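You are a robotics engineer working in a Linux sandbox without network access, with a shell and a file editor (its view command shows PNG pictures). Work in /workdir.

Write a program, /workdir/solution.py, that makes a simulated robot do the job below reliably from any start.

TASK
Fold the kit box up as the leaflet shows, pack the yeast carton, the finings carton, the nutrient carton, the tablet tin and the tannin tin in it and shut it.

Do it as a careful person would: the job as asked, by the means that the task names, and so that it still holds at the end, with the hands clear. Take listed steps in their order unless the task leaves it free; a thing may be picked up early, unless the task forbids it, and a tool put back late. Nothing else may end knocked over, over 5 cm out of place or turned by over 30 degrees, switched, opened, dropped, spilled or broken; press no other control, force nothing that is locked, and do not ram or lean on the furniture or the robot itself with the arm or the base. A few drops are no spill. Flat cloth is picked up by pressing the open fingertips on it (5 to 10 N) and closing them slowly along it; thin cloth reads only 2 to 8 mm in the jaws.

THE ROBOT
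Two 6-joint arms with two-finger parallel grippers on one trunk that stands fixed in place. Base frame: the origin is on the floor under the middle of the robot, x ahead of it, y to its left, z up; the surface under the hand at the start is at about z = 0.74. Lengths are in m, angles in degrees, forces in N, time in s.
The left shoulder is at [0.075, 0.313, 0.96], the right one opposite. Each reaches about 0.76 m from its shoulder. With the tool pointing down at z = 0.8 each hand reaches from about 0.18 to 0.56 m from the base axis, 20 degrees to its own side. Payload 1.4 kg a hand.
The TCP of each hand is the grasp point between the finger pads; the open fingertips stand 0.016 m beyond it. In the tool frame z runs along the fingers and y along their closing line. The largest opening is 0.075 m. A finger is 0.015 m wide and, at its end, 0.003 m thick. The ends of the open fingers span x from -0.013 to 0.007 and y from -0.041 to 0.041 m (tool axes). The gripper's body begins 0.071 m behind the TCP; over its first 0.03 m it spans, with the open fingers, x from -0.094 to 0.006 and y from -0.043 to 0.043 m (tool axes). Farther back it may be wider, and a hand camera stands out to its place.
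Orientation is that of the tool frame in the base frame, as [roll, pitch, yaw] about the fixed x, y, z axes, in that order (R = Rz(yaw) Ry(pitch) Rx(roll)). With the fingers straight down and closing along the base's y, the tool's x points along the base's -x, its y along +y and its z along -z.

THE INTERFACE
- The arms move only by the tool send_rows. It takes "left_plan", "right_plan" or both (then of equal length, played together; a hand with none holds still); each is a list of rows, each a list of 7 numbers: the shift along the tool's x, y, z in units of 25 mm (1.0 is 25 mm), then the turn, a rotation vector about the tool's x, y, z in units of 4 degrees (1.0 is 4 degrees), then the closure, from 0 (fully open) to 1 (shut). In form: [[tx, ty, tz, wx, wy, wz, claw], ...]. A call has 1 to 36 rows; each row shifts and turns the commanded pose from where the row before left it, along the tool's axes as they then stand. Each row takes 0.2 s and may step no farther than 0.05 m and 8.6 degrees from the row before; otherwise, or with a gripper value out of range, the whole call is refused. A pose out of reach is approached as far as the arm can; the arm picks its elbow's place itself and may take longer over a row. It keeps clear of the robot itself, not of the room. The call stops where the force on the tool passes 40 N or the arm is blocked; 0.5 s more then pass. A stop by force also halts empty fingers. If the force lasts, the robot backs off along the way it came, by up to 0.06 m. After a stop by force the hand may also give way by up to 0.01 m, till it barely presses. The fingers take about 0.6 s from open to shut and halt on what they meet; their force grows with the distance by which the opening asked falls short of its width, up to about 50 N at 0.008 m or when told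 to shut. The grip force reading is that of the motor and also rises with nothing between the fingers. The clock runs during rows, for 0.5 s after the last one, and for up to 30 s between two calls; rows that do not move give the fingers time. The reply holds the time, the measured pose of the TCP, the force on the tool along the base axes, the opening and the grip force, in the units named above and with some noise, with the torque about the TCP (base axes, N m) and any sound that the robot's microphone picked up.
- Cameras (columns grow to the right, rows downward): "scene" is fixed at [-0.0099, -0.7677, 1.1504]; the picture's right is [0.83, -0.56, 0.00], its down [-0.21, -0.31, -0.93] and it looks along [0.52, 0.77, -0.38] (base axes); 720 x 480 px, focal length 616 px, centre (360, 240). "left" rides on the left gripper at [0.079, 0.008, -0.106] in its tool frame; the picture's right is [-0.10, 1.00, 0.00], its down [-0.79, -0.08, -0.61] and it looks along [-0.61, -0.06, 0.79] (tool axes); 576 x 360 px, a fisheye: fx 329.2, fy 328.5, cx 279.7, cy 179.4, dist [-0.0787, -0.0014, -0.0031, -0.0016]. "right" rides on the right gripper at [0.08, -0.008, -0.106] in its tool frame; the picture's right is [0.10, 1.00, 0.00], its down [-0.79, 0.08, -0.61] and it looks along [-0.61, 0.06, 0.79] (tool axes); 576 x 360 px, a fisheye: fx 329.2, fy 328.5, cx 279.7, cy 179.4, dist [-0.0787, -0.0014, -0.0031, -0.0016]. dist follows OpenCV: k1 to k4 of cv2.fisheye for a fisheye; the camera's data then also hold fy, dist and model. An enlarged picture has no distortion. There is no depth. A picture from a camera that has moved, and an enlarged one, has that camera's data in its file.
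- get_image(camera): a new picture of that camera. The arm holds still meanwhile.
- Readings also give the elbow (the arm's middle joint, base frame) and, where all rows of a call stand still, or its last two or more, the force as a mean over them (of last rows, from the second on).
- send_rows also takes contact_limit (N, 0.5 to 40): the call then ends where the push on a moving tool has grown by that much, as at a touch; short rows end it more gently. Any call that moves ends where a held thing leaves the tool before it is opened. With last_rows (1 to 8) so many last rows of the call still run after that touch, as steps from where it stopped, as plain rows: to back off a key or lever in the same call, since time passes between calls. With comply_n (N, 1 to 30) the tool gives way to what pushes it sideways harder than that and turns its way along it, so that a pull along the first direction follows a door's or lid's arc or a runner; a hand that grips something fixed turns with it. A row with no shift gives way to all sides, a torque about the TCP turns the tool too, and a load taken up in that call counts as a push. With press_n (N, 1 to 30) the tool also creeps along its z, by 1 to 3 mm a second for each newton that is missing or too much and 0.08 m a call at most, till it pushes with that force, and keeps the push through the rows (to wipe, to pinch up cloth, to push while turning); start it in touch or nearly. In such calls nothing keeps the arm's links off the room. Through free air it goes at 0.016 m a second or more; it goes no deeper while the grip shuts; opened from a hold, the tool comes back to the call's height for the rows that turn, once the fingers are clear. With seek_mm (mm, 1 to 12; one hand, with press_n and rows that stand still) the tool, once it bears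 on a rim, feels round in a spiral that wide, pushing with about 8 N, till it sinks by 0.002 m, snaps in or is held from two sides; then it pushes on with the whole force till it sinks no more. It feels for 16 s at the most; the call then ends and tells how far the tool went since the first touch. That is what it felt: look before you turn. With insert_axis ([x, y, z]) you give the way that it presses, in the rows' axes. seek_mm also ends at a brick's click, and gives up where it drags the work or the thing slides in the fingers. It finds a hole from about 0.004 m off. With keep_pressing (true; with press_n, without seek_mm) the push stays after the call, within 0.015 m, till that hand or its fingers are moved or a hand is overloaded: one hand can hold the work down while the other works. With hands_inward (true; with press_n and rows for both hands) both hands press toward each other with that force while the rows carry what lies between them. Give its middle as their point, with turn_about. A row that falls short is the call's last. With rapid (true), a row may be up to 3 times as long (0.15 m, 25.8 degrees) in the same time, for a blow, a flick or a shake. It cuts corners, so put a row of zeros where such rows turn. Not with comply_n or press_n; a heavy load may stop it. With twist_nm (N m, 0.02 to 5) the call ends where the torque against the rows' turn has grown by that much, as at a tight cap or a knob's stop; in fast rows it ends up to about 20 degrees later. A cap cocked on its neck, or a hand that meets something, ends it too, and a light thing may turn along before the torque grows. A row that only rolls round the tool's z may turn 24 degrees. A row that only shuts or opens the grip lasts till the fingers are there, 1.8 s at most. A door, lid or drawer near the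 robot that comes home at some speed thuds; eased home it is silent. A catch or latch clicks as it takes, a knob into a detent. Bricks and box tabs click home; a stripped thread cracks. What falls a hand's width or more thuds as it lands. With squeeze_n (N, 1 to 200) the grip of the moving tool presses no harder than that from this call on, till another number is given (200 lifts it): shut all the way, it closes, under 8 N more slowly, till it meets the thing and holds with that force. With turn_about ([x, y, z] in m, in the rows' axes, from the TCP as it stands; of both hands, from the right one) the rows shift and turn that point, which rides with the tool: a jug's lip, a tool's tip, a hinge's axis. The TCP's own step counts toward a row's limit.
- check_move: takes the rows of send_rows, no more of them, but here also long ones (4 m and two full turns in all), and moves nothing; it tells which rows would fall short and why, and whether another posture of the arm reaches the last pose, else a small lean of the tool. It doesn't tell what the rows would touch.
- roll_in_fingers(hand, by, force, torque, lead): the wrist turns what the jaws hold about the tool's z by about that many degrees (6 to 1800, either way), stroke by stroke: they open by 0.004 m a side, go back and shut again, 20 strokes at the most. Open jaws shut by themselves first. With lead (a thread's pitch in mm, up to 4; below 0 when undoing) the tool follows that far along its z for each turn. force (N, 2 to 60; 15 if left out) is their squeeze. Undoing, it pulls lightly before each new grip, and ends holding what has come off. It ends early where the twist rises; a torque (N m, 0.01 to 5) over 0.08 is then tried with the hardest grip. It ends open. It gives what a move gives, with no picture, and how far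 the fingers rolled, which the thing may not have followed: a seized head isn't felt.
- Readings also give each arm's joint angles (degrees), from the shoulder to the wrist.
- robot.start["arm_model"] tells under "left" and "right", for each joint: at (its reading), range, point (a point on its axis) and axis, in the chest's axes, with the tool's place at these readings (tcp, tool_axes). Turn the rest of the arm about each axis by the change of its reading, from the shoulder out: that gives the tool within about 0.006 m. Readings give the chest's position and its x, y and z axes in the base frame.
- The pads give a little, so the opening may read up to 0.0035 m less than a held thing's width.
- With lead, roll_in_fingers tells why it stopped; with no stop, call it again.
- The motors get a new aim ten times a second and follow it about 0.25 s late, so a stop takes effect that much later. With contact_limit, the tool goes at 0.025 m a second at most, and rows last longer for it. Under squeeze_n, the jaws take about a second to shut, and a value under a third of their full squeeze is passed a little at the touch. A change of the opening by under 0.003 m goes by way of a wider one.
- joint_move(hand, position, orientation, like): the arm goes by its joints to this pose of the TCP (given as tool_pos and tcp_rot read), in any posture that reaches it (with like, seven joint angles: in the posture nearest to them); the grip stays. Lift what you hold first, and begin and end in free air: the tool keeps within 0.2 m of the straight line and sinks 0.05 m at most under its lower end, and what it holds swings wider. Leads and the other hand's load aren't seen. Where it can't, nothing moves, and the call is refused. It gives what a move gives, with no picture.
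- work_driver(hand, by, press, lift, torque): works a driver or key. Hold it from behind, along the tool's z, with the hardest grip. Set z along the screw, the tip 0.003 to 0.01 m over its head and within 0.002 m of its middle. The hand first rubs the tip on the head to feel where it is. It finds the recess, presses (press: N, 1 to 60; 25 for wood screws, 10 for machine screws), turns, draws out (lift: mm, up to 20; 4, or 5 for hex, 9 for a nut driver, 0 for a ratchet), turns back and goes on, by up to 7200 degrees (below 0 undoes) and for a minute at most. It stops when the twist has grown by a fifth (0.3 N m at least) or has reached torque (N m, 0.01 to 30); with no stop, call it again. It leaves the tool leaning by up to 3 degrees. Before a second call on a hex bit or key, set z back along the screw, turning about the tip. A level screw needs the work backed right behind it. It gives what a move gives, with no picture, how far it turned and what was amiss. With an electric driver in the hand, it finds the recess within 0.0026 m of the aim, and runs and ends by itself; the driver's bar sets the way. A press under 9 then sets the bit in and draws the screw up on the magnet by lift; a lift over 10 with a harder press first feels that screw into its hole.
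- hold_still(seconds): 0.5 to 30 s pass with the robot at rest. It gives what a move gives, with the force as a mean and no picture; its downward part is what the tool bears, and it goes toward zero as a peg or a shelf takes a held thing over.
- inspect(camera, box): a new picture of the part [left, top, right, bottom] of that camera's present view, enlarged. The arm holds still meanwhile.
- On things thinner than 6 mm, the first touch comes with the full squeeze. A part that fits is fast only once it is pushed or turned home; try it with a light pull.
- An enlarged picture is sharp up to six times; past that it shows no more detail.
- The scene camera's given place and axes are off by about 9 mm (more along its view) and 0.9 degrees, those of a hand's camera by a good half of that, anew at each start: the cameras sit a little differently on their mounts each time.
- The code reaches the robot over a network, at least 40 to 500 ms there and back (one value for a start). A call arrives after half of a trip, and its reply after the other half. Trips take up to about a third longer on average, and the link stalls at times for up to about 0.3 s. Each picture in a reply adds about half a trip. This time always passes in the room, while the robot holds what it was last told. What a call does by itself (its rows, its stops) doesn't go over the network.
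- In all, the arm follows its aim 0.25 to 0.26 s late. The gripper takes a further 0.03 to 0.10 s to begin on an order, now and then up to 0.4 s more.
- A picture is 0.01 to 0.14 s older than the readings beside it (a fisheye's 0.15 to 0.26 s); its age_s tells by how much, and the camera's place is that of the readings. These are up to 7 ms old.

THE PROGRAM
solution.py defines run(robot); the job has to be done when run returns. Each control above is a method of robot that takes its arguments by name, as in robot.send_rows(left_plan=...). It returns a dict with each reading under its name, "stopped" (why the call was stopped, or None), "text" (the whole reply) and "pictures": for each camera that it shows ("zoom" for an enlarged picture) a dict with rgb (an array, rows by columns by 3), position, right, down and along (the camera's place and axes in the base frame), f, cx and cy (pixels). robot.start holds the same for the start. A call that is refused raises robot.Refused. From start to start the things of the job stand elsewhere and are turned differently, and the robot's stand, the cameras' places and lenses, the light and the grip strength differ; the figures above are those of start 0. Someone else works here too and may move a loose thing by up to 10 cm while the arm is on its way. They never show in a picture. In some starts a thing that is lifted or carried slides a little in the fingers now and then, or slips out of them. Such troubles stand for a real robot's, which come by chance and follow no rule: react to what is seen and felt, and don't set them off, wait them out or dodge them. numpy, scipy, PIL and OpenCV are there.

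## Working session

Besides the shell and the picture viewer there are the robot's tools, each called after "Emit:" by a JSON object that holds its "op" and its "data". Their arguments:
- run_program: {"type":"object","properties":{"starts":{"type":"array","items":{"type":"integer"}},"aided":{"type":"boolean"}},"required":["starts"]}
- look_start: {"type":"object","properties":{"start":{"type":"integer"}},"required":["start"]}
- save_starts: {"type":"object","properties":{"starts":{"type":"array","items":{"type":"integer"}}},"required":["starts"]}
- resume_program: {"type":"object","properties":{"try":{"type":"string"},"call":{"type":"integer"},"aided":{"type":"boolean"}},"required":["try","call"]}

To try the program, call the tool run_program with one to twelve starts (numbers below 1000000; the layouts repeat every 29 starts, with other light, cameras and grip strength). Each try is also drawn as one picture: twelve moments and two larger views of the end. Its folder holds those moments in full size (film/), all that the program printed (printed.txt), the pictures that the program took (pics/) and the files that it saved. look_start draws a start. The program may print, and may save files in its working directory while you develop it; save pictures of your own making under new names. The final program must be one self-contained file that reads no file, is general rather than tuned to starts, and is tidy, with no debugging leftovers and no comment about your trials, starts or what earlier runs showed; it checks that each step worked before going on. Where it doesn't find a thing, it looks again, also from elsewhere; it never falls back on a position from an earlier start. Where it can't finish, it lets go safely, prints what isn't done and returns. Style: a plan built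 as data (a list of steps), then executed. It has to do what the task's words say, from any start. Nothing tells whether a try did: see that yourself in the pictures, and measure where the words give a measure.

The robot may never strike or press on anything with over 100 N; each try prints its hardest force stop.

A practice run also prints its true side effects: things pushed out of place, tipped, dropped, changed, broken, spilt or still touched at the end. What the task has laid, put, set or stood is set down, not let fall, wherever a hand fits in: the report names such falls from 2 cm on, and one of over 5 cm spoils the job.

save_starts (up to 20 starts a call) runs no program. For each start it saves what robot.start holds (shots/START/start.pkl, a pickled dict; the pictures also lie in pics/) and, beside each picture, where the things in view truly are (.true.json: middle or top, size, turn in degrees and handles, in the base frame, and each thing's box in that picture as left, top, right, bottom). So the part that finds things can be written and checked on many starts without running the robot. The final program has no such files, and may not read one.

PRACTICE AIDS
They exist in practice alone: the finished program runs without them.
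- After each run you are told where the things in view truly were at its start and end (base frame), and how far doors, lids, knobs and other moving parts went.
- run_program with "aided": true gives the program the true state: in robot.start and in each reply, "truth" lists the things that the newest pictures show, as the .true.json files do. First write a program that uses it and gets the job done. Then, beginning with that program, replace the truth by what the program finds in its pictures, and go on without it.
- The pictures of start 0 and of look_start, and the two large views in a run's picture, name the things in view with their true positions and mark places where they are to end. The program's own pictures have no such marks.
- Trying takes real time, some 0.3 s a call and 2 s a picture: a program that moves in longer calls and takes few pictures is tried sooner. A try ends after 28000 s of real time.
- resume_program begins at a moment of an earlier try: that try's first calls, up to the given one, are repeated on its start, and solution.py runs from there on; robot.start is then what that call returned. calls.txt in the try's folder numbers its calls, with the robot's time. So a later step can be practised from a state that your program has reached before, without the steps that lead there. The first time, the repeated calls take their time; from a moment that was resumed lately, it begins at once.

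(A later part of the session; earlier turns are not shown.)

```bash
cd /workdir/dev; ls; wc -l kin.py model.py vision.py arms.py room.py scan.py track.py goods.py survey.py steps.py pack.py plan.py; cat build.sh mk.sh ck.sh f.sh
```

```text
an1.py
an10.py
an11.py
an12.py
an13.py
an14.py
an15.py
an16.py
an17.py
an18.py
an19.py
an2.py
an20.py
an21.py
an3.py
an4.py
an5.py
an6.py
an7.py
an8.py
an9.py
arms.py
arms_v12.py
arms_v16.py
build.sh
cam0.py
ck.sh
data.py
dbg.py
dry1.py
ds.py
e1.py
e10.py
e11.py
e12.py
e13.py
e14.py
e2.py
e3.py
e4.py
e5.py
e6.py
e7.py
e8.py
e9.py
ears.py
ed.py
exp1.py
exp10.py
exp11.py
exp12.py
exp13.py
exp14.py
exp15.py
exp16.py
exp17.py
exp18.py
exp19.py
exp2.py
exp20.py
exp21.py
exp22.py
exp23.py
exp24.py
exp25.py
exp26.py
exp27.py
exp28.py
exp3.py
exp30.py
exp4.py
exp40.py
exp41.py
exp5.py
exp6.py
exp7.py
exp8.py
exp9.py
f.sh
fl.py
flat0.py
fold0.py
goods.py
hard.txt
kin.py
lib.py
mk.sh
mkck.py
mock.py
model.py
mont.py
moves.py
mp.py
off.py
pack.py
pack_v11.py
pack_v17.py
pinch0.py
pinch1.py
pl.py
plan.py
rg.py
roll.py
room.py
s56.py
scan.py
scan_v13.py
sd2.py
sd3.py
sides.py
st.py
state.py
state_cal12.py
steps.py
steps_v1.py
steps_v10.py
steps_v11.py
steps_v12.py
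steps_v13.py
steps_v14.py
steps_v15.py
steps_v16.py
steps_v17.py
steps_v18.py
steps_v2.py
steps_v3.py
steps_v4.py
steps_v5.py
steps_v6.py
steps_v7.py
steps_v8.py
steps_v9.py
survey.py
survey_v1.py
sv.py
sv2.py
sv3.py
sv4.py
sv5.py
t1.py
t10.py
t11.py
t2.py
t3.py
t4.py
t5.py
t6.py
t7.py
t8.py
t9.py
t_find.py
tg.py
tp.py
tr.sh
track.py
track2.py
track_v1.py
v1.py
vision.py
why.py
   154 kin.py
    80 model.py
   211 vision.py
   280 arms.py
   130 room.py
    63 scan.py
   330 track.py
    68 goods.py
   131 survey.py
  1234 steps.py
   207 pack.py
    86 plan.py
  2974 total
#!/bin/bash
# usage: build.sh [extra files]  -> ../solution.py and lib.py
cd /workdir/dev
cat kin.py model.py vision.py arms.py room.py $(ls scan.py track.py goods.py survey.py steps.py pack.py plan.py 2>/dev/null) > lib.py
[ $# -gt 0 ] && cat lib.py "$@" > ../solution.py && python3 -m py_compile ../solution.py
exit 0
#!/bin/bash
# mk.sh JOB FROM UNTIL [state]
cd /workdir/dev; (cat exp30.py; echo "JOB,FROM,UNTIL=$1,$2,$3") > /tmp/e.py
if [ "$2" = None ]; then ./build.sh dbg.py /tmp/e.py; else ./build.sh dbg.py state.py /tmp/e.py; fi
#!/bin/bash
# ck.sh runs/xxx name : embed that checkpoint as state.py
python3 -c "
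import zlib,base64,pickle
b=open('/workdir/$1/ck_$2.pkl','rb').read(); print('resume at call',pickle.loads(b)['n'])
open('/workdir/dev/state.py','w').write('STATE=%r\n'%base64.b64encode(zlib.compress(b)))"
#!/bin/bash
./tr.sh $1_start$2 $3 $4 150 | grep -v "sight\| view\|goal" | sed 's/ play//; s/ m([^)]*)//; s/ box=[^ ]*//; s/STOP.*/STOP/; s/inner=/i/; s/top=/t/; s/front=/f/; s/ o0.[01] g[0-9]*//; s/ back=[-0-9]*//'
```

```bash
cd /workdir/dev; cat plan.py; cat dbg.py; cat exp30.py; cat mock.py; cat dry1.py; cat state.py
```

```text
# ---------------------------------------------------------------- the job
TABLE = 0.74
LOOKOUTS = ((0.33, -0.2), (0.3, -0.36), (0.33, -0.04), (0.42, -0.28), (0.42, -0.1))


def find_blank(job):
    """Look down on the table from one place after another, till the flat blank is recognised."""
    arm, views = job.right, [(picture, read_camera(picture)) for picture in job.robot.start['pictures'].values()]
    job.park(job.left)
    for x, y in LOOKOUTS:
        tool = hand([x, y, TABLE + 0.26], [-0.35, 0, -1], [-1, 0, 0])
        job.mover.swing(arm, arm.solve(tool, seed_for(arm, tool))[0], FULL_OPENING)
        views.append((job.robot.get_image(camera=arm.side)['pictures'][arm.side], arm.camera()))
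        matches = []
        for place in blank_candidates(views, TABLE):
            seen = match_flat(views[-1][0], inv(job.box.frame(place)) @ views[-1][1], 0.036)[1]
            matches.append((0 if seen is None else seen[3].sum(), tuple(place)))
        job.robot.say('blank', [(round(w), np.round(p, 2)) for w, p in matches])
        if max(matches)[0] > 30:
            job.box.place = np.array(max(matches)[1])
            return True
    return False


def survey_table(job):
    """Calibrate both arms on the flat blank, and map what stands round it."""
    survey, views = Survey(job.mover, job.box), []
    for arm in job.arms:
        job.park(job.other(arm))
        for q in survey.poses(arm, 12):
            job.mover.swing(arm, q, FULL_OPENING)
            survey.look(arm)
        if survey.review(arm) < 5:
            return False
        job.robot.say('scatter', survey.scatter() * 1000)
    for arm in job.arms:
        own = [(picture, arm.camera(state)) for state, picture in survey.pictures[arm]]
        arm.card, views = np.median(card_colour(own, job.box), 0), views + own
    scan_room(job.room, views, job.box)
    job.park(job.left)
    return True


def make_plan(job):
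    """The steps: what is done, the function that does it and tells whether it worked, and its arguments."""
    packer = Packer(job)
    return [('find the flat blank', find_blank, job),
            ('calibrate the arms and map the table', survey_table, job),
            ('draw the tray aside if it leaves the box too little room', packer.make_room),
            ('fold both side walls up', job.fold_sides, 78),
            *[('turn an ear in', job.turn_ear, ear, 62) for ear in ('front ear+', 'front ear-', 'back ear-', 'back ear+')],
            *[('set a side wall upright again', job.square_side, side, 80) for side in ('side+', 'side-')],
            ('lift the inner wall off the table', job.fold_flap, 'top', 11.5),
            ("crease the front wall's top", job.crease_top, 56),
            ('roll the front wall over and lock its tabs', job.roll_front),
            *[('press a back ear home', job.turn_ear, ear, 82) for ear in ('back ear-', 'back ear+')],
            *[("fold a lid's wing in", job.fold_flap, wing, 88) for wing in ('wing+', 'wing-')],
            ('fold the tuck flap in', job.fold_flap, 'flap', 50),
            ('raise the back wall and the lid', job.raise_back),
            ('have the tray back in its place', packer.move_tray, np.zeros(3)),
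            *[('pack the ' + name, packer.pack, name) for name in GOODS],
            ('see that all is in the box', packer.check),
            ('shut the lid', job.shut_lid)]


def perform(job, do, *arguments):
    """Do a step; if it breaks off, as when the robot refuses a move, draw back and try once more."""
    for _ in range(2):
        try:
            return do(*arguments)
        except (job.robot.Refused, ArithmeticError, LookupError, ValueError) as trouble:
            print('A step broke off:', trouble)
            job.mover.start_afresh()
            job.withdraw()
    return False


def run(robot):
    job = Job(robot, Mover(robot), Box(0.4, -0.2, 0.0, TABLE))
    plan = make_plan(job)
    while plan and perform(job, *plan[0][1:]):
        plan.pop(0)
    job.withdraw()
    print('Not done: ' + '; '.join(step[0] for step in plan) if plan else 'The box is folded, packed and shut.')


import numpy as np, pickle, time, base64, zlib, sys
np.set_printoptions(precision=1,suppress=True,linewidth=200)
SHORT={'left side':'side-','right side':'side+','left front ear':'front ear-','right front ear':'front ear+','left back ear':'back ear-','right back ear':'back ear+','front wall':'front','wall top':'top','inner wall':'inner','back wall':'back','lid':'lid','lid flap':'flap','left lid wing':'wing-','right lid wing':'wing+'}
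class Log:
    def __init__(self, robot):
        self.r=robot; self.start=robot.start; self.Refused=robot.Refused; self.items=[]; self.note={}; self.extra={}; self.mover=None; self.box=None; self.shown={}; self.job=None; self.locates=[]; self.npics=0; self.t0=time.time()
        self.items.append(('start',{},self.strip(robot.start),{})); self.truth=robot.start.get('truth',[]); self.n=0; self.last=robot.start
    def strip(self,r):
        o={k:v for k,v in r.items() if k!='pictures'}
        o['pictures']={c:{k:v for k,v in p.items() if k!='rgb'} for c,p in r.get('pictures',{}).items()}
        return o
    def __getattr__(self,n):
        f=getattr(self.r,n)
        def g(**kw):
            if time.time()-self.t0>3250: raise RuntimeError('REAL TIME CAP')
            r=f(**kw); self.n+=1; self.npics+=len(r.get('pictures',{}))
            note=dict(self.note)
            if self.mover: note['arms']={s:dict(aim=a.aim.copy(),goal=a.goal.copy(),lean=a.lean.copy(),errors=a.errors.copy(),state=a.state(),camera=a.camera(),tool=a.tool(),opening=a.opening) for s,a in self.mover.arms.items()}
            if self.box: note['box']=(self.box.place.copy(),self.box.table,dict(self.box.angles))
            self.items.append((n,kw,self.strip(r),note))
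            if 'truth' in r: self.truth=list({t['name']:t for t in self.truth+r['truth']}.values())
            if n=='send_rows': self.last=r
            self.trace(n,kw,r)
            if r.get('stopped') and 'left the tool' not in r['stopped']: print('  STOP',self.n,r['stopped'].split(';')[0].replace('(the readings are from after the stop)','').replace('stopped in ',''))
            return r
        return g
    def trace(self,n,kw,r):
        f=sys._getframe(2); names=[]
        while f and len(names)<2:
            if f.f_code.co_name not in ('send','follow','line','g','<lambda>','<listcomp>','swing'): names.append(f.f_code.co_name)
            f=f.f_back
        t=f"{self.n} {names[0][:9]}"
        if n not in ('send_rows',): t+=' '+n
        if self.mover and self.box and self.truth and 'gauge' in self.extra:
            b=self.truebox(); T=self.extra['gauge']@pose(rot([0,0,b[2]]),[b[0],b[1],self.box.table])
            for s,a in self.mover.arms.items():
                if s+'_plan' in kw:
                    a.take(r); tl=inv(T)@a.tool(); p=apply(tl,[0,0,TIP])*1000; g=apply(inv(T)@self.mover.here(a).tool,[0,0,TIP])*1000; F=a.force@T[:3,:3]
                    t+=f" {s[0].upper()}({p[0]:.0f},{p[1]:.0f},{p[2]:.0f}) m({p[0]-g[0]:.0f},{p[1]-g[1]:.0f},{p[2]-g[2]:.0f}) z({np.degrees(np.arcsin(tl[0,2])):.0f},{np.degrees(np.arcsin(tl[1,2])):.0f}) F({F[0]:.0f},{F[1]:.0f},{F[2]:.0f}) o{a.opening*1000:.1f} g{r[s+'_finger_force']:.0f}"
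        if self.truth:
            now=self.true(); old=self.shown
            for k in list(now)+[k for k in old if k not in now]:
                v=now.get(k,0); o=old.get(k,0)
                if (k=='box' and (o==0 or np.abs(np.array(v)-o).max()>1.1)) or (k!='box' and abs(v-o)>1.4):
                    t+=' '+k.replace('front ear','fe').replace('back ear','be')+'='+(f'{v:.0f}' if k!='box' else ','.join(f'{c:.0f}' for c in v)); old[k]=v
            self.shown=old
        for l in r.get('text','').split('\n'):
            if any(w in l for w in ('sound','hear','click','thud')): t+=' ['+l[:60]+']'
        if r.get('stopped'): t+=' STOP '+r['stopped'][11:50]
        open('trace.txt','a').write(t+'\n')
    def say(self,*a):
        t=' '.join(f'{x:.2f}' if isinstance(x,float) else np.array2string(x,precision=2) if isinstance(x,np.ndarray) else str(x) for x in a).replace("'",''); open('trace.txt','a').write('# '+t+'\n')
    def true(self):
        o={}
        for t in self.truth:
            if t['name']=='kit box': o['box']=(*[round(c*1000) for c in t['centre']],t['yaw'],t['tilt'])
            elif t['name'][8:] in SHORT and abs(t['now'])>0.25: o[SHORT[t['name'][8:]]]=round(t['now'],1)
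        return o
    def save(self):
        pickle.dump(self.items,open('log.pkl','wb')); pickle.dump(self.locates,open('locates.pkl','wb'))
    def checkpoint(self,name,quiet=False,**extra):
        self.extra.update(extra)
        d=dict(arms={s:{k:v for k,v in a.__dict__.items() if k!='chain'} for s,a in self.mover.arms.items()},box=dict(self.box.__dict__),n=self.n,truth=self.truth,extra={**getattr(self,'extra',{}),**extra},start={k:v for k,v in self.items[0][2].items()})
        if self.job and self.job.room.table: r=self.job.room; d['room']=dict(table=r.table,edge=r.edge,things={k:(v.frame,v.low,v.high) for k,v in r.things.items()})
        pickle.dump(d,open(f'ck_{name}.pkl','wb'))
        if not quiet: print('CHECKPOINT',name,'call',self.n)
    def restore(self):
        d=pickle.loads(zlib.decompress(base64.b64decode(STATE))); self.items[0]=('start',{},d['start'],{})
        self.start=d['start']; mv=Mover(self); self.mover=mv; self.n=d['n']
        for s,a in mv.arms.items(): a.__dict__.update(d['arms'][s])
        self.box=Box(0,0,0,0); self.box.__dict__.update(d['box']); self.extra=d['extra']; box=self.box
        self.truth=list({t['name']:t for t in d['start'].get('truth',[])+d.get('truth',[])+self.truth}.values())
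        self.roomstate=d.get('room')
        return mv,self.box
    def zoom(self,centre,half=0.09):
        p=self.items[0][2]['pictures']['scene']; c=apply(inv(read_camera(p)),centre); u,v=project(p,c); h=p['f']*half/c[2]
        return self.inspect(camera='scene',box=[int(max(0,u-1.5*h)),int(max(0,v-h)),int(min(720,u+1.5*h)),int(min(480,v+h))])
    def usetruth(self):
        for t in self.truth:
            if t['name'][8:] in SHORT: self.box.angles[SHORT[t['name'][8:]]]=t['now']
    def rep(self,tag,side='right'):
        a=self.mover.arms[side]; t=apply(inv(self.box.frame())@a.tool(),[0,0,TIP]); g=apply(inv(self.box.frame())@self.mover.here(a).tool,[0,0,TIP])
        print(self.n,tag,'tip',t*1000,'miss',(t-g)*1000,'F',a.force@self.box.frame()[:3,:3],'o',round(a.opening*1000,1),self.last.get(side+'_finger_force'),str(self.true()).replace("'",''),[l for l in self.last.get('text','').split('\n') if 'sound' in l or 'hear' in l or 'click' in l] or '')
    def ang(self,name):
        return [t['now'] for t in self.truth if SHORT.get(t['name'][8:])==name][0] if any(SHORT.get(t['name'][8:])==name for t in self.truth) else 0.0
    def truebox(self):
        t=[t for t in self.truth if t['name']=='kit box'][0]; return np.array([*t['centre'][:2],np.radians(t['yaw'])])
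    def sync(self):
        """box pose and angles from the truth, in the calibrated frame"""
        t=self.truebox(); T=pose(rot([0,0,t[2]]),[t[0],t[1],self.box.table])
        if 'gauge' not in self.extra: self.extra['gauge']=self.box.frame()@inv(T)
        T=self.extra['gauge']@T; self.box.place=np.array([T[0,3],T[1,3],np.arctan2(T[1,0],T[0,0])]); self.usetruth()
        return self.box.frame()

class Aided(Job):
    """the tracker, watched by the truth (if there is any)"""
    def sight(self, arm, hinges, earlier):
        s=Job.sight(self,arm,hinges,earlier); r=self.robot
        self.rec['views'].append(dict(n=r.n,pic=r.npics,side=arm.side,camera=s.camera,lens=arm.lens,card=arm.card,blockers=self.cloud(self.other(arm))[0],opening=arm.opening)); return s
    def locate(self, arm, expected={}):
        r=self.robot; box=self.box; rec=self.rec=dict(before=(box.place.copy(),dict(box.angles)),expected=dict(expected),fixed=set(box.fixed),table=box.table,views=[],caller=sys._getframe(1).f_code.co_name)
        if r.r.__class__.__name__=='Mock': box.angles.update(expected); box.angles.update({k:np.float64(v) for k,v in box.angles.items()}); self.sight(arm,list(expected),[]); return
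        Job.locate(self,arm,expected); mine=rec['fit']=(box.place.copy(),dict(box.angles))
        if r.truth:
            r.sync(); rec['true']=(box.place.copy(),dict(box.angles),r.true()['box'][-1]); dp=mine[0]-box.place; dp[2]=(dp[2]+np.pi)%(2*np.pi)-np.pi
            da={h:mine[1][h]-box.angles[h] for h in HINGES}; da['top']+=da.pop('inner'); da={h:round(v) for h,v in da.items() if abs(v)>4 and h not in box.fixed}
            gross=np.hypot(*dp[:2])>.012 or abs(dp[2])>.08 or any(abs(v)>20 for v in da.values())
            r.say('GROSS' if gross else 'err',np.round(dp*[1000,1000,57.3]).astype(int),da or '')
            if gross: print('GROSS',r.n,rec['caller'],np.round(dp*[1000,1000,57.3]),da)
            box.place=mine[0].copy(); box.angles.update(mine[1])
        else: r.say('box',np.round(box.place*[1000,1000,57.3]).astype(int),{h:round(v) for h,v in box.angles.items() if abs(v)>3})
        r.locates.append(rec); r.checkpoint(str(r.n),quiet=True)
    def hold_down(self,hold,force,above=0.012):
        if self.robot.r.__class__.__name__!='Mock': return Job.hold_down(self,hold,force,above)
        self.travel(hold.arm,hold.ways[-1]); self.mover.follow(hold.arm,[Way(hold.ways[-1].tool,0.0,[0,0,-force])]); return True
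    def true_room(self, edge=None):
        from scipy.ndimage import distance_transform_edt
        T={t['name']:t for t in self.robot.truth}; G=self.robot.extra['gauge']; P=np.dstack([GRID,np.full(GRID.shape[:2],.74)])
        free=GRID[...,0]>edge; self.room.edge=edge; self.room.table=self.box.table
        goods=[t for n,t in T.items() if 'carton' in n or ' tin' in n]; yaw=np.radians(goods[0]['yaw']); R=rot([0,0,yaw]); C=np.array([t['centre'] for t in goods])@R; c=(C.min(0)+C.max(0))/2@R.T
        self.room.things['tray']=Slab(G@pose(R,[c[0],c[1],.74]),[-.1,-.115,0],[.1,.115,.028])
        if 'kit box leaflet' in T:
            l=T['kit box leaflet']; F=G@pose(rot([0,0,np.radians(l['yaw']+90)]),[*l['centre'][:2],.74])
            self.room.things['leaflet foot']=Slab(F,[-.1,-.23,0],[.1,.23,.01]); self.room.things['leaflet']=Slab(F@pose(turn([0,1,0],35),[-.095,0,0]),[0,-.23,0],[.01,.23,.32])
        for s in self.room.things.values(): free&=s.distance(P)>0.001
        self.room.free=distance_transform_edt(free)*CELL
def run(robot):
    import traceback
    robot=Log(robot); mock=robot.r.__class__.__name__=='Mock'; out=[]
    try:
        if FROM is None:
            mv=Mover(robot); box=Box(.4,-.2,0,TABLE); robot.mover,robot.box=mv,box; job=robot.job=JOB(robot,mv,box)
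            ok=find_blank(job); print('blank',ok,robot.n,box.place[:2]*1000,round(np.degrees(box.place[2])),robot.true().get('box'))
            if not ok or not survey_table(job): print('NO SURVEY'); return
            if robot.truth: robot.sync()
            r=job.room; print('room',robot.n,'edge',round(r.edge,3),[(np.round(r.things[n].frame[:2,3],2),round(np.degrees(rotvec(r.things[n].frame[:3,:3])[2]))) for n in ('tray','leaflet foot')])
            robot.checkpoint('cal',quiet=True)
        else:
            mv,box=robot.restore(); job=robot.job=JOB(robot,mv,box)
            if robot.roomstate: d=robot.roomstate; job.room.table,job.room.edge=d['table'],d['edge']; job.room.things={k:Slab(*v) for k,v in d['things'].items()}; job.room.map()
            else: job.true_room(.19)
            if robot.truth and JOB is Aided: robot.sync()
        for k,(what,do,*args) in list(enumerate(make_plan(job)[2:]))[FROM or 0:UNTIL]:
            robot.say('STEP',k,what,*args); ok=do(*args); out.append(f'{k}:{robot.n}'); robot.say(robot.true())
            if not ok and not mock: print('FAILED',k,what,args,robot.true()); break
            robot.checkpoint(f's{k}',quiet=True)
        job.withdraw()
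    except Exception: print(traceback.format_exc()[-900:])
    finally:
        print(*out); print('real',round(time.time()-robot.t0),'cpu',round(time.process_time()),'clock',robot.last.get('clock')); robot.save()
"""dry run of ../solution.py against a kinematic mock: mock.py runs/xxx call"""
import sys,pickle,os,runpy,copy,numpy as np
from scipy.spatial.transform import Rotation as R
items=pickle.load(open(f'/workdir/{sys.argv[1]}/log.pkl','rb'))
idx=int(sys.argv[2]) if len(sys.argv)>2 else len(items)-1
st={}
first=int(open(f'/workdir/{sys.argv[1]}/trace.txt').read().replace('#','\n#').split('\n')[0].split()[0] if 0 else [l for l in open(f'/workdir/{sys.argv[1]}/trace.txt') if l[0]!='#'][0].split()[0]) if os.path.exists(f'/workdir/{sys.argv[1]}/trace.txt') else 1
idx-=first-1
for it in items[:idx+1]: st.update({k:v for k,v in it[2].items() if k!='pictures'})
pics=copy.deepcopy(items[0][2]['pictures'])
for c,p in pics.items(): p['rgb']=np.full((480,720,3) if c=='scene' else (360,576,3),100,np.uint8)
class Mock:
    class Refused(Exception): pass
    start={**st,'pictures':pics}; n=0
    def send_rows(s,left_plan=None,right_plan=None,**kw):
        for side,plan in (('left',left_plan),('right',right_plan)):
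            if not plan: continue
            assert len(plan)<=36
            p=np.array(st[side+'_tool_pos'],float); r=R.from_euler('xyz',st[side+'_tcp_rot'],degrees=True)
            for row in plan:
                assert np.linalg.norm(row[:3])<=2 and np.linalg.norm(row[3:6])*4<=8.6,row
                p=p+r.apply(np.array(row[:3])*.025); r=r*R.from_rotvec(np.array(row[3:6])*4,degrees=True)
            st[side+'_tool_pos']=list(p); st[side+'_tcp_rot']=list(r.as_euler('xyz',degrees=True)); st[side+'_opening']=.075*(1-plan[-1][6])
        s.n+=1; side='left' if left_plan else 'right'
        stop={0:f'stopped in row 1 ({side} hand): the held thing left the tool; the commanded pose is now the measured one',20:f'stopped in row 1 ({side} hand): the arm was blocked; the commanded pose is now the measured one'}.get(s.n%41) if os.environ.get('STOPS') else None
        return {**st,'stopped':stop,'text':'','pictures':{}}
    def get_image(s,camera): return {**st,'stopped':None,'text':'','pictures':{camera:pics[camera]}}
    def inspect(s,camera,box): return {**st,'stopped':None,'text':'','pictures':{'zoom':pics[camera]}}
    def hold_still(s,**k): return {**st,'stopped':None,'text':'','pictures':{}}
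    joint_move=hold_still
os.makedirs('/tmp/mock',exist_ok=True); os.chdir('/tmp/mock'); os.system('rm -f trace.txt')
m=Mock(); runpy.run_path('/workdir/solution.py')['run'](m); print('mock calls',m.n)
def run(robot):
    import traceback
    global find_good
    robot=Log(robot); mv,box=robot.restore(); job=robot.job=Aided(robot,mv,box)
    if not hasattr(box,'fixed'): box.fixed={'inner'}
    box.fixed={'inner','front','top','front ear+','front ear-'}
    d=robot.roomstate; job.room.table,job.room.edge=d['table'],d['edge']; job.room.things={k:Slab(*v) for k,v in d['things'].items()}; job.room.map()
    T={t['name']:t for t in robot.truth}; print([k for k in T if 'kit box' not in k])
    def fg(name,*a):
        t=T[name]; return Good(name,pose(rot([0,0,np.radians(t['yaw'])]),[t['centre'][0],t['centre'][1],.743]),np.array(GOODS[name][0]),0.001)
    find_good=fg
    p=Packer(job)
    def go(n,f):
        t=time.process_time()
        try: print(n,f(),robot.n,round(time.process_time()-t,1))
        except Exception: print(n,traceback.format_exc()[-1200:])
    go('find',lambda:p.find('yeast carton') is not None)
    g=p.goods['yeast carton']
    go('transfers',lambda:[round(float(t.rate(job.room)[0]),2) for t in p.transfers(g,10)])
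    go('arrange',lambda:job.arrange(p.transfers(g, 24),*[p.transfers(other, 8) + [Later] for other in p.goods.values() if other is not g]))
    go('carry',lambda:p.carry(g))
    p.pack=lambda n:True
    go('check',p.check)
    return
    job.hold_down0=job.hold_down; job.hold_down=lambda *a,**k:(job.hold_down0(*a,**k),True)[1]
    go('lower',lambda:job.lower_lid())
    lid=job.best(job.pushing_options(Lid.shutting)).how['lid']; box.angles.update(back=90,lid=60)
    go('tuck',lambda:job.tuck_flap(lid))
    box.angles.update(back=88,lid=88,flap=90)
    go('press',lambda:job.press_lid().side)
    go('shut',lambda:job.shut_lid())
STATE=b'eJzNWwdYFEf7RwREVOxK1BiiiSVR5KSJSuaMZVUMEQs2EA9Y2DuPO7xCUaNYAMsZCZzRWAMWovEzKhasg5qIXRQ7NiBGQRGMmmg0+p/d2dnbg+PET5/v+d/jI3c778783v7OvLuJdkvs+9lwn2+MXQx2Mk201sh9U9KROvxNK4+gjUxdg52GlkUYDa1U+uiYBLfQcLWGdovWK3VymUYjSzAaGoZq6HC1SqvT6MN1xnSjwZ6jNBrqqSIwSbrR3ybJ2L9OmDHFOMLYxb+Ov0OSkXEy2EfoEmJo9hbbyF7G+fPwaF1Dnb7GgICAoa/Rh/vP30ZnDJvf332OynF0bHkRuHFV/6WeqQQu42z/TDpdDsZHyRXrm5SDrLgCpq3HEzAhOuf5P/5lwIhuM9SVyaONTH2mIYuBcRYjaIXmnPZr8pW8n4rATzYPPbJvVIDmkYaIvvXLQXLRtvo+HzwESb+cffLBi8eg7tr5dJ/iUjwnkpJMZWVSLNlKWMNfUPU6N6ljpEYerpOrLU1s6++QzE09KfDwq9UFKXHg5Phfwp1HrgL/PN1y+XPvZDDRpuuml38vAiUvZh8ri00Dvb63O3FZnwraPZzYhZqWCOCaqJMXDqwFt/7aSZWdSgfL7u06nq5fBJYOvP5Bv35pYEH4i2lrpAswf45adaRORWu1Vnhc/gP7mQ8s/91T7S83cb0wWqaRq6LeKLvaf7h5HWiNRq2xBNcFT5urTHv1S5OHqSApwPtpiQTACr8rN+6cpUEWvd03b5A/XFtn93bniFVgVLPQvo3TV0Cb4NFHJWkZe79P/TFdlTUU7BjuvPVQ2HDQY/eyNYmFKlAcebvFvXrxoOmGNq2SC8IOTrv68FhWnSj4s2ew44+VYfDi0qN/zdrXGx6fN3d6q+4B0DdhZv+wxkGwn2xW6iy/0dDJcfjNNpsjwB+Ndr0a92QQkC/2V045MgR6vAjf1PTETLhp8rS5+9aNhyOXtv8+0WkgNhE7LS3TWWDSzt8Om0fizo72XS++yoHuq36HhT1K4eyLgZ3k35TAAbu3jbo/awdwW6hIKLxSAQp86h/edDkbZh570u505BaY2GbRWadB08GqLOUxx/Iv4O0DR+OaLCmB8Y479zf4uhS4awrad/53L7Sui0rBPVQ4nDjGqLXyGmy6LtaMi2FomZ1n06NgaWrjqd4/3wST7uR3KHz+CE9lr5FHMZZYJnc7MR2U8VN3As/E3dLZxRWg8PkMxX7dHB5IhDrO2tK6T5a+Tp1RCg637jTSfu122JLDUsIvLVOqLVoquftS0IMe+zqXAIdmLcDR6+thDgKQt6wUq6pOpJGS6tI92I/BNjwe/ZoyjfxKQL8ilafQ5zQKfewv3TxOgAixXGtRw3hN14xnkj+2fLoD5u3NWeRQGQSby44UfE7LYff+7e4Xe4/Ha9tHqyNoJQrAkXItQyfQKCTLouhQrZECZ7zA9PLvGL3BLlymiaiBueYIlKcpHjOtLUXjhtM7rpdOnbpGqpu6RIqdWx1Dq1jnpog9GOyiNPIY0W/7SLUmnLYiUxwtrsJI7vMHb2+3efOPUsuUVkKHh7TL0x1lRWCE3wjpMUMlONHyxK61WeUgya9+6zEZ5WCFq8/z9gOegO9SE0r8SH6wl2kn0xEmjHpic8h+GXvGyDjUvOAonzEvvFZUAvdn6w9od58CWSu9v8/xsZEmHZ7b6WT3MvBp6ICHabNspQ3TFk4LuXiA44JpW/N8/zm4uMWTk5VAHTJ+7N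rNZ8G1eZlNnb62kX7YOz7gk5+RnR7ZO+yj1bbS6wOuNVrYfC+er4MVfJXSFcdfV5B8U/Vv1XzECYTpai395Ozf4f7H2fmgYn6nyMc9loKL2Z3mhDqlgj/zb3Q3DEwFTsPL7F7npYPlynW7svJTQY62ONBh6yzg+h0ceXpmBgjqd6F7GT0b6EbempM3NA1EJqW3edYnGdxUrRyxJvRbjMD9/WYdxuf9Zhvmi5rTTOC0PV2KbqbAo/VnRXn1XwA7OUcmbshLA+uS1rjE9R4Gp53198vIjIOr/PwjOp34GUzaHz/jvE3p3rqaG113bgsG8c5wk6fPcCCJGXIhov00cGtf8ODEUg2YeW50nT4/JH+Rl5b6YES4El4pt/mgfuIkSN3J7t/ZywtOdOg84V/HcTDdMOmLH/ZHQJvRx9YXtBsPZ3YsWv5jpgaO2P9x24+ORoAbx9p+rh8/HQyddGb27y4jwaK0yJZOXu7gbEziznUxDJbXQGsZZsq605uvF+YAuDyHWeNeChs0utLjI5RhIqC3c//BO0DLZYtdhlytAHcexyyqvyobNBo7J8PZsAVc2fDxpR2hifB0+A/SjJcesKt8rnMdlGEkHQddbI0yzNZrrVodabmvVhmGGVbb5PLV3EZf/2I8DT7b2Dx/wJVc6Jb6I4qglbVMLv7jkntd+u0AfBR+KsT/WAV4ufHR+a/CYmqXXHIfrO7b7cI9UM7+Wb4LxK/M7LjnZW2Ty56XKU8KL5eAjesCpM1l2eBkxsBdj/+9h11e8f8xtZy0bThk70QvPRNvmauZKGccG7de+vzkammQm5HLGcwcCmR3Wz81XtmBmUuBPZzXLmeSapYLnxCEEMYnDGwWhpodfXvSwzWjllUCpsT+dNyzUyD+dbj3xA420i5xP+Xs7VAGOlRsDVgcaytdXmhXusAFYjmnM/UMDtpwmVKmQbsUplV/R07MHtnAmIzm1+sNdcPU8VylYx+jlFnNbLHes1tPWHcTOPmd+6lZ4yz4t9+XGX5LHHDqtNfJwpS0UVG3jo0Nu4xL+QkPsPEuXsbgIFNFKWlcUdlHatQqnYly39C5mYFzg6SYsq5OHWMa2zWxIsW3Hhmzl6tUtMY0utwl6WKo4xh+1C5MFj7ZNHjySGfqn8VfkmmV8gjT2N+f/jTsp71/8eDsIpUy0ZqNh3+2ocmjr8ma7Cbyc9Noh9g6x+36EEROHC+uaEsgIsn5eF9mWiIhqc/CqkIR+PzgoeFGAtw+DpUcotGrH/b5Oz9tjBhAd9Nopq/+wrwh1QGISHZuDrjdrToAEcWzQfc+7ZpnBkA0eqR0T/DYGH4UVROR8nhUXyw2dlG0RxSKNug/c85bmV/pbkzVG+qojF81qYvsQqPXMcYQYxduS66SRSOPqzdZrnNl7c7gEE6rdBqaHafAzWM7fMc2CaPghpTPWVekwN1dAzNO5M6h2b38VJ7q+Iu7yoX9v6fArzd6tFlzMI4CTLpuv2LGP7ShboIsDsWLCCkfL3RypQ7t3BE0tVoXiiwrdCqe4+6WFlOLqC3oy9GsilXbu9N6hE4RxLLRMIGWaXWuqLjUobisGIuucbfcvjOp33yfYRTIX3vZyS9mHQXuuf66Yn3JKFoxntBs7vL08OLgrhTIVC1d9PWtPhQwssu0mEYrghENlfsJdnpFCPrlb6OYSG68e+ZqK8QzmlOzFc26QYTHmZeVq1zFnWdgD8Hyygm8n9Q+h4JZCBBCZWLHBOkoEWUuQcshITISrRMpZ0tfbXXOi84/2vjibjQF8vy56RFKzKdomW0skMAHFFjNYwLf44Vrz/mcZkhow0WcN1bpdRo5sg8LynBhVT6TAgfxbsASpI04FFNgHdbB+4DkxEU5natOLkZTcpmTPwXO9okY326zoyU0Aoj3i0aFdFYVTTPO+CiwF0GRdCr9X6FpTQyVq0lchWggglZIBPVzh3zWndA0C/svmeXwKW2ox8hUEWyKCMG2fYPTq5YCWawjRYxHpIoZzws7nKNlbAqPRZQotug1aJtusJPFy7X4Nt7fKDiXfKnEnNAov8lj1TpMdo1L9IACvxyMZYOOCEhdlZqNIUF4/2aor2X0ulB2X8jdKQ1K5KYTNlsiATQzFwDnrSber2CBUXDBGm5NkwgVc9m7eWYUyeSGApypKfAQQzEtqZgnTIojn2hSEjEVCzg3D+rGFVKKhfwdtcKPVRcnUyrFLkdiWwbDxqiVb8RPYEPCiAX81Se9ixUi4J+E7bA2+JsQ/CxyV66OMKHH0Y8Ca4jCSzmz+vD9ohcmxehHDeImeTvpc0VONemTgIe4GPn3masmg1XM4mhqomIjQPxFWvYubJJZV3LxJAGxibL0V+f/JGyOTay9klqZOwmpTcSOwhUBARTMYRd5tMkyq8SD4R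6MRRQfLLMKSWgAJDSAymqsXuYTKcRe1Ey0NmZ1THLtNdqUsMoxWUWh109xjknBQyRz3mPZ/qqgBoOERFPAiqa4gij2OAUhSURVwkF/m9poipRpgq7YlooooJtXbcVBdqyBUGA2KXpqDOpFG9nabQAFUlnNbnxpYvrtgjqwGNRLeKbhcGH2dwnqRApNzaSAazBzAbB2l3+HgtkkYpPIaIUpweFgtfBuxlQxF66aUHD7I054opqYMIVD/NtkqipOiPZGruwWQGSeF79jQ9pvFDzK1+SgLJdjyswJL3JOokZUpfEX/n28iwL32bDTKqXGeHOGlIf3MCgK8sWTyIov4iBKwTxSbJThKk9wwlrFG6K/BoL+0BbQXHOFrHl8coOCJ0m8JCtZ01zNnmimues4HlHwV2zjiGcc2YjmwHFcob6N5lqaGaOF6Hm7nNXcxyiusKpRLashUXDB8xsK5rJpceQzkSPWNnrC6tGziJ10+kMKHiElaNXoubk21QhRXBOR4ly5Pbq59q51d2ZDDwXPUex2bjAFHrD+L+lcPfCYSDuxlvoEkWLGrQae2mr6Gl9ow3OcFwxCblDFRwP+m8BjrmvBSc2FUMSGnklfUvAAm7j8pqC1sS1biL78xtmUMu+zF5bMsh59ha3dKVLuVOAsaS6Eou2sjD9AhkdEfB9vsgUhjOEP/N5KCE5RanWE1lXHNerNOScGLgSfu7e4DGB+WkB2gaeJfOaZnxbkdsCr1ua04B6uSMwANjZpSRaJ9oZVUJZN5CIKCjFccpIgsbA7dOcgM5TXijgTpsAxvvgB+aysu/wloBxTe5SV3N8WtB4piI5HkjN+gxQbJdNHWTrdM52LZ6RFP3z4qgLkO9/190pOBUQfNoPzMm6NpOE5fB1m8nRkOHGiu3H9er2J3uxTWcP16nTsOaLWYK/Vod0+d1JYT4vYi6EjjAGIbcSJcewOWxubcKU6fHJvV3c3dyfWMZAI1MrQGLW2t+sEd7eeXhJJNzTm6ePp1c1V4uYu8fYN4enCY0I1ah0ik/j4unl2c+3u7tYL/c/+6snTsP/Y/h4iQqMSjsYL/09mUWum6GluLXd2IXdu1J1MwDcQOXg+Xvyk6AKtIRMLuBVqOaqn8MEou56HN7ugl5sHP62vu5tPN9denm490XcJt5AHGuUXopVh6jgMw9eHY9mjp48Py3LPnh4IDZfZzWXjIZH04tBKekq82Dt8vSQ+AqWZdHy4YU44vdx8CY1IOu4sTDRVT5bQy7ScSTg9sWCwDN09CIm5gDzIzFVEJOGvV5GRh4RdVuLl5kVk5MEi8HFn1enLofFwdxO4N8lI4uHtjfF6efXihCSReIc4hTO0VudKmjBmSmWl4+tLSGTx3PoTJPy4u7sn9zekG2co+DcZZC+aJkJXQ0KQ/3FmK2okNzIzXuzC+c3s99dZq6LATT5qgMqBvSo8L2XQhoZiG8Zxk2+SULCUj3G5OMtE0vzkRF84mfGtCQrexgiEL7Shgci0OWKC0vSFFAAEidApB3zVa2hazdhF3DatZvLcOrlfNsQ8SFtWybAoLWzmh0YTmqBcPJTbbwPPp8gXsARzChduntIwmwIXntefvMcwgwKP03p3zUvIog3O5i6B6QuepLzc03Et2jG14U4G0I5YN/Lbx18pkAzNHIMXeSxfEDzgt2+5kcHcF2F6M5kLdQMU0pAg84Zil6np8Io/TRXAiKQ+6HpI+LxIQ7PqDmQU2lBktJrcpWAYL9MeVRUtHUOGAnnM0iADf+ULzA4yGJGDYeyHpre9FvjBGQrmhzr8ZRykQ4IP27Xlm6BoJBlzN6vBwMDD3Yme0b9dQko1+RxLy01fSah6exffb9e/u6lY4GybXBXozIYtLEaKV/qtGhSFfA6HJ0i+/u8aFDS2grduUETZVm9QyG1J5c8WQQMzURTBPQRRg2IyobHSoIi2ZT2LL4YUKlvu3FdNbrTcoODwWGlQFOLdICp+yHmv0KAQIFVvUHBIiIxE61RtUAicV68EhRNvYRkrDYraci4+8eYQVW9QmJRBzsyEsrw6JCsNiv8aklmDQkBTQm44w51UTLKExkpL4F3QmBoUJjRkd0gy0v8ITc0NCgFaAWevn1NwN+k6CA5edTd1Ae81KbiNHGoRUqu7KRKg4G7+qFGIVGa7qQLsJxQ8SDRW5dgnkWTW2h0ecAKw2KAw8U6c9TjZxQqHh0tsRUcCS8kNhIPqQVfxA6G5wIdAeJw/GzBNuoLVI2FDsdLW6oGqOX5xg0LAX0h0t7daL8Qy/ppVYcJPOlYwl2/fvAt+Cw0KAf11PjLDbDz/e0EvTLqDeNH7kL64QWHCT06UNrLu13CoaKk0W+HcSTgT+5F00wWneR9sbt/K5ZB3YrPGBoXA6nl+FVjAZvXnhZ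ZZPc+XCPACXyq+iVUo1DhWWD3P5VEfCp6rGnUwqzZvw6qlBoXA5TVs8Qg/Ob60bpC1gk/OOeD5aj76Dpqq0p4w8VDMdSYUosMxS5oqYk9anh5BJkaeb3gfRln0mJ3kEAUPk1LrHVi10IMQlT/k5O0U711v0hRBDa0EbuEcWTj1e3tDow31ZZroUPzA3Tdm7+bYynT8BpDHIm3JlWUjxBvALWyp9hHaADYOZkGgKxB/ye2XxZ34opypQbsammwTcsN4DFL6R4yBuxpEZgxJNF0V1hHwclwIq/P1Z5UZgizSRkpFtCEEA1mNzezsBkzYzGwhJaiwPVxXeWVAfvON3AQge9blwicp/5o2p2YI3zScwz8SAC7c1v/178ev0X6gYHxSSvpNPFxAiq+bw3rMmTa0IwopiMhtcCkevujy2Q/uB50pcIsvQMCpuOWTh2/9k7/bfmSn1ocOoru/jg298p/NFMhDEDJXxtM0Ma8ajg8qRRhhMcftZxQovX4UtGjm8KbtmtnwG+5+w7BwFRA6qN+pLcuOysDDi4gzJY840Ne7qScFKl4Ff3cuoC9So4NWiTyPK+Tm4w+qxnTh/GYnv+WwZaEOfyPZsPR9UMD/D27HIjfgDh3EG1rIz0rBhaT1tGhI4OyN6Q0xEwv96h3zDzmFVke6uZfVngLJ+5blFc/uh4cJSkBQQgGl+Ol/xW3inIBvkUjd/sGVgCBb6ZgAvNWUBi7Dni4NWoBppF/0wscPimKTbv+f+pjivgmi4GCwBgfbz3qEEWWheWdier+YWdXBrA8fSm9w++b5+RTMZx+tuPAKaX5wq0qHRXvw8CX+JohjVTAFTh//sEXJ/gI8fOXwM58dmUhhe56Oy86fnkSBX8Mf9XOdkMvfvZb1sMPo7s77ejwIukQBuPQT9kTqTQ4GzBzs9irOmChwn11k7q63czDrd79p+D7fXYK3V7KhYxsFU7vfbtR2Sizm8FsS/GKRzHL25iHTxSaOOHyJOSTOpXgl7E04EbVBYmFJP7xLwcTXrFwW0wqbuoJUYMW/C67teTqegmmXtS4vhw+m4LcP4LYJYwBGlkZa6MT5QGx7No5teSMyvd7gGCMPR4mUPMSsDadVdK3fEPNs6t33wIhdEL8Z9ic82YR9Rv1pLR/ivzllwbe//3kfLHdsu3pi11vCCwa1eog/JWvMiZ6/HofxU9d369/uMpy8PG5lZsdyWLuH+Hs9OxyxadJ10Hrw8Jcu2lIwbIPToE/114SH+OeuED/EH4u9kX+IX4VRmp6v5+sOvcK+LvfWLpPHnGDOMOeYi8wV5jpzS/RWAFMivBLA/C4cdTN3hJcBmD+YUqacechUmJ7bV9y0xfMGMIHMaGYsE8yEMuFMpHjeyaZ5laZ5o03zqpgpjJ6JZeJMr5oh7dtp1OpoLqQ2YR+Bbs72yO3oiCjRE+9LxjTeGvftGfLEu45hD6tw2cN1L6213lq3m2VYOKcCzNc2mNGm91GhZdZyC1U0tUUxuQ4JHRmPyWmfdD/wWI2tN/IUvuVxEx2nzje80rYHTvFzurw25oCZ/b3xLsDfBRJKO0kcN6/k1koxsm0Erl/qyh59WhXOh380K//tSQVwPl4xOO/kJoGZ4MWHn3YJvkuuQ0JHxl04glM1vI/zvoTDv1EDT3PbvFNvJZzjgL8LTGvBanouEU490ky2JpeFDrIGw7qXCXKRjPSKHzaqGBC56CalLPN4vF6QS+8xxnLvA6shkUv8kOnP9o8vFhBTKS3HzfAue09yIXRvJxciB3O5XCBycQijE9QqS299msRC4FmHb2KjtnTvVyz8J7d2YiFzc+Fgy12Iy5oCXiwoQLn9H5kBm5c='
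```

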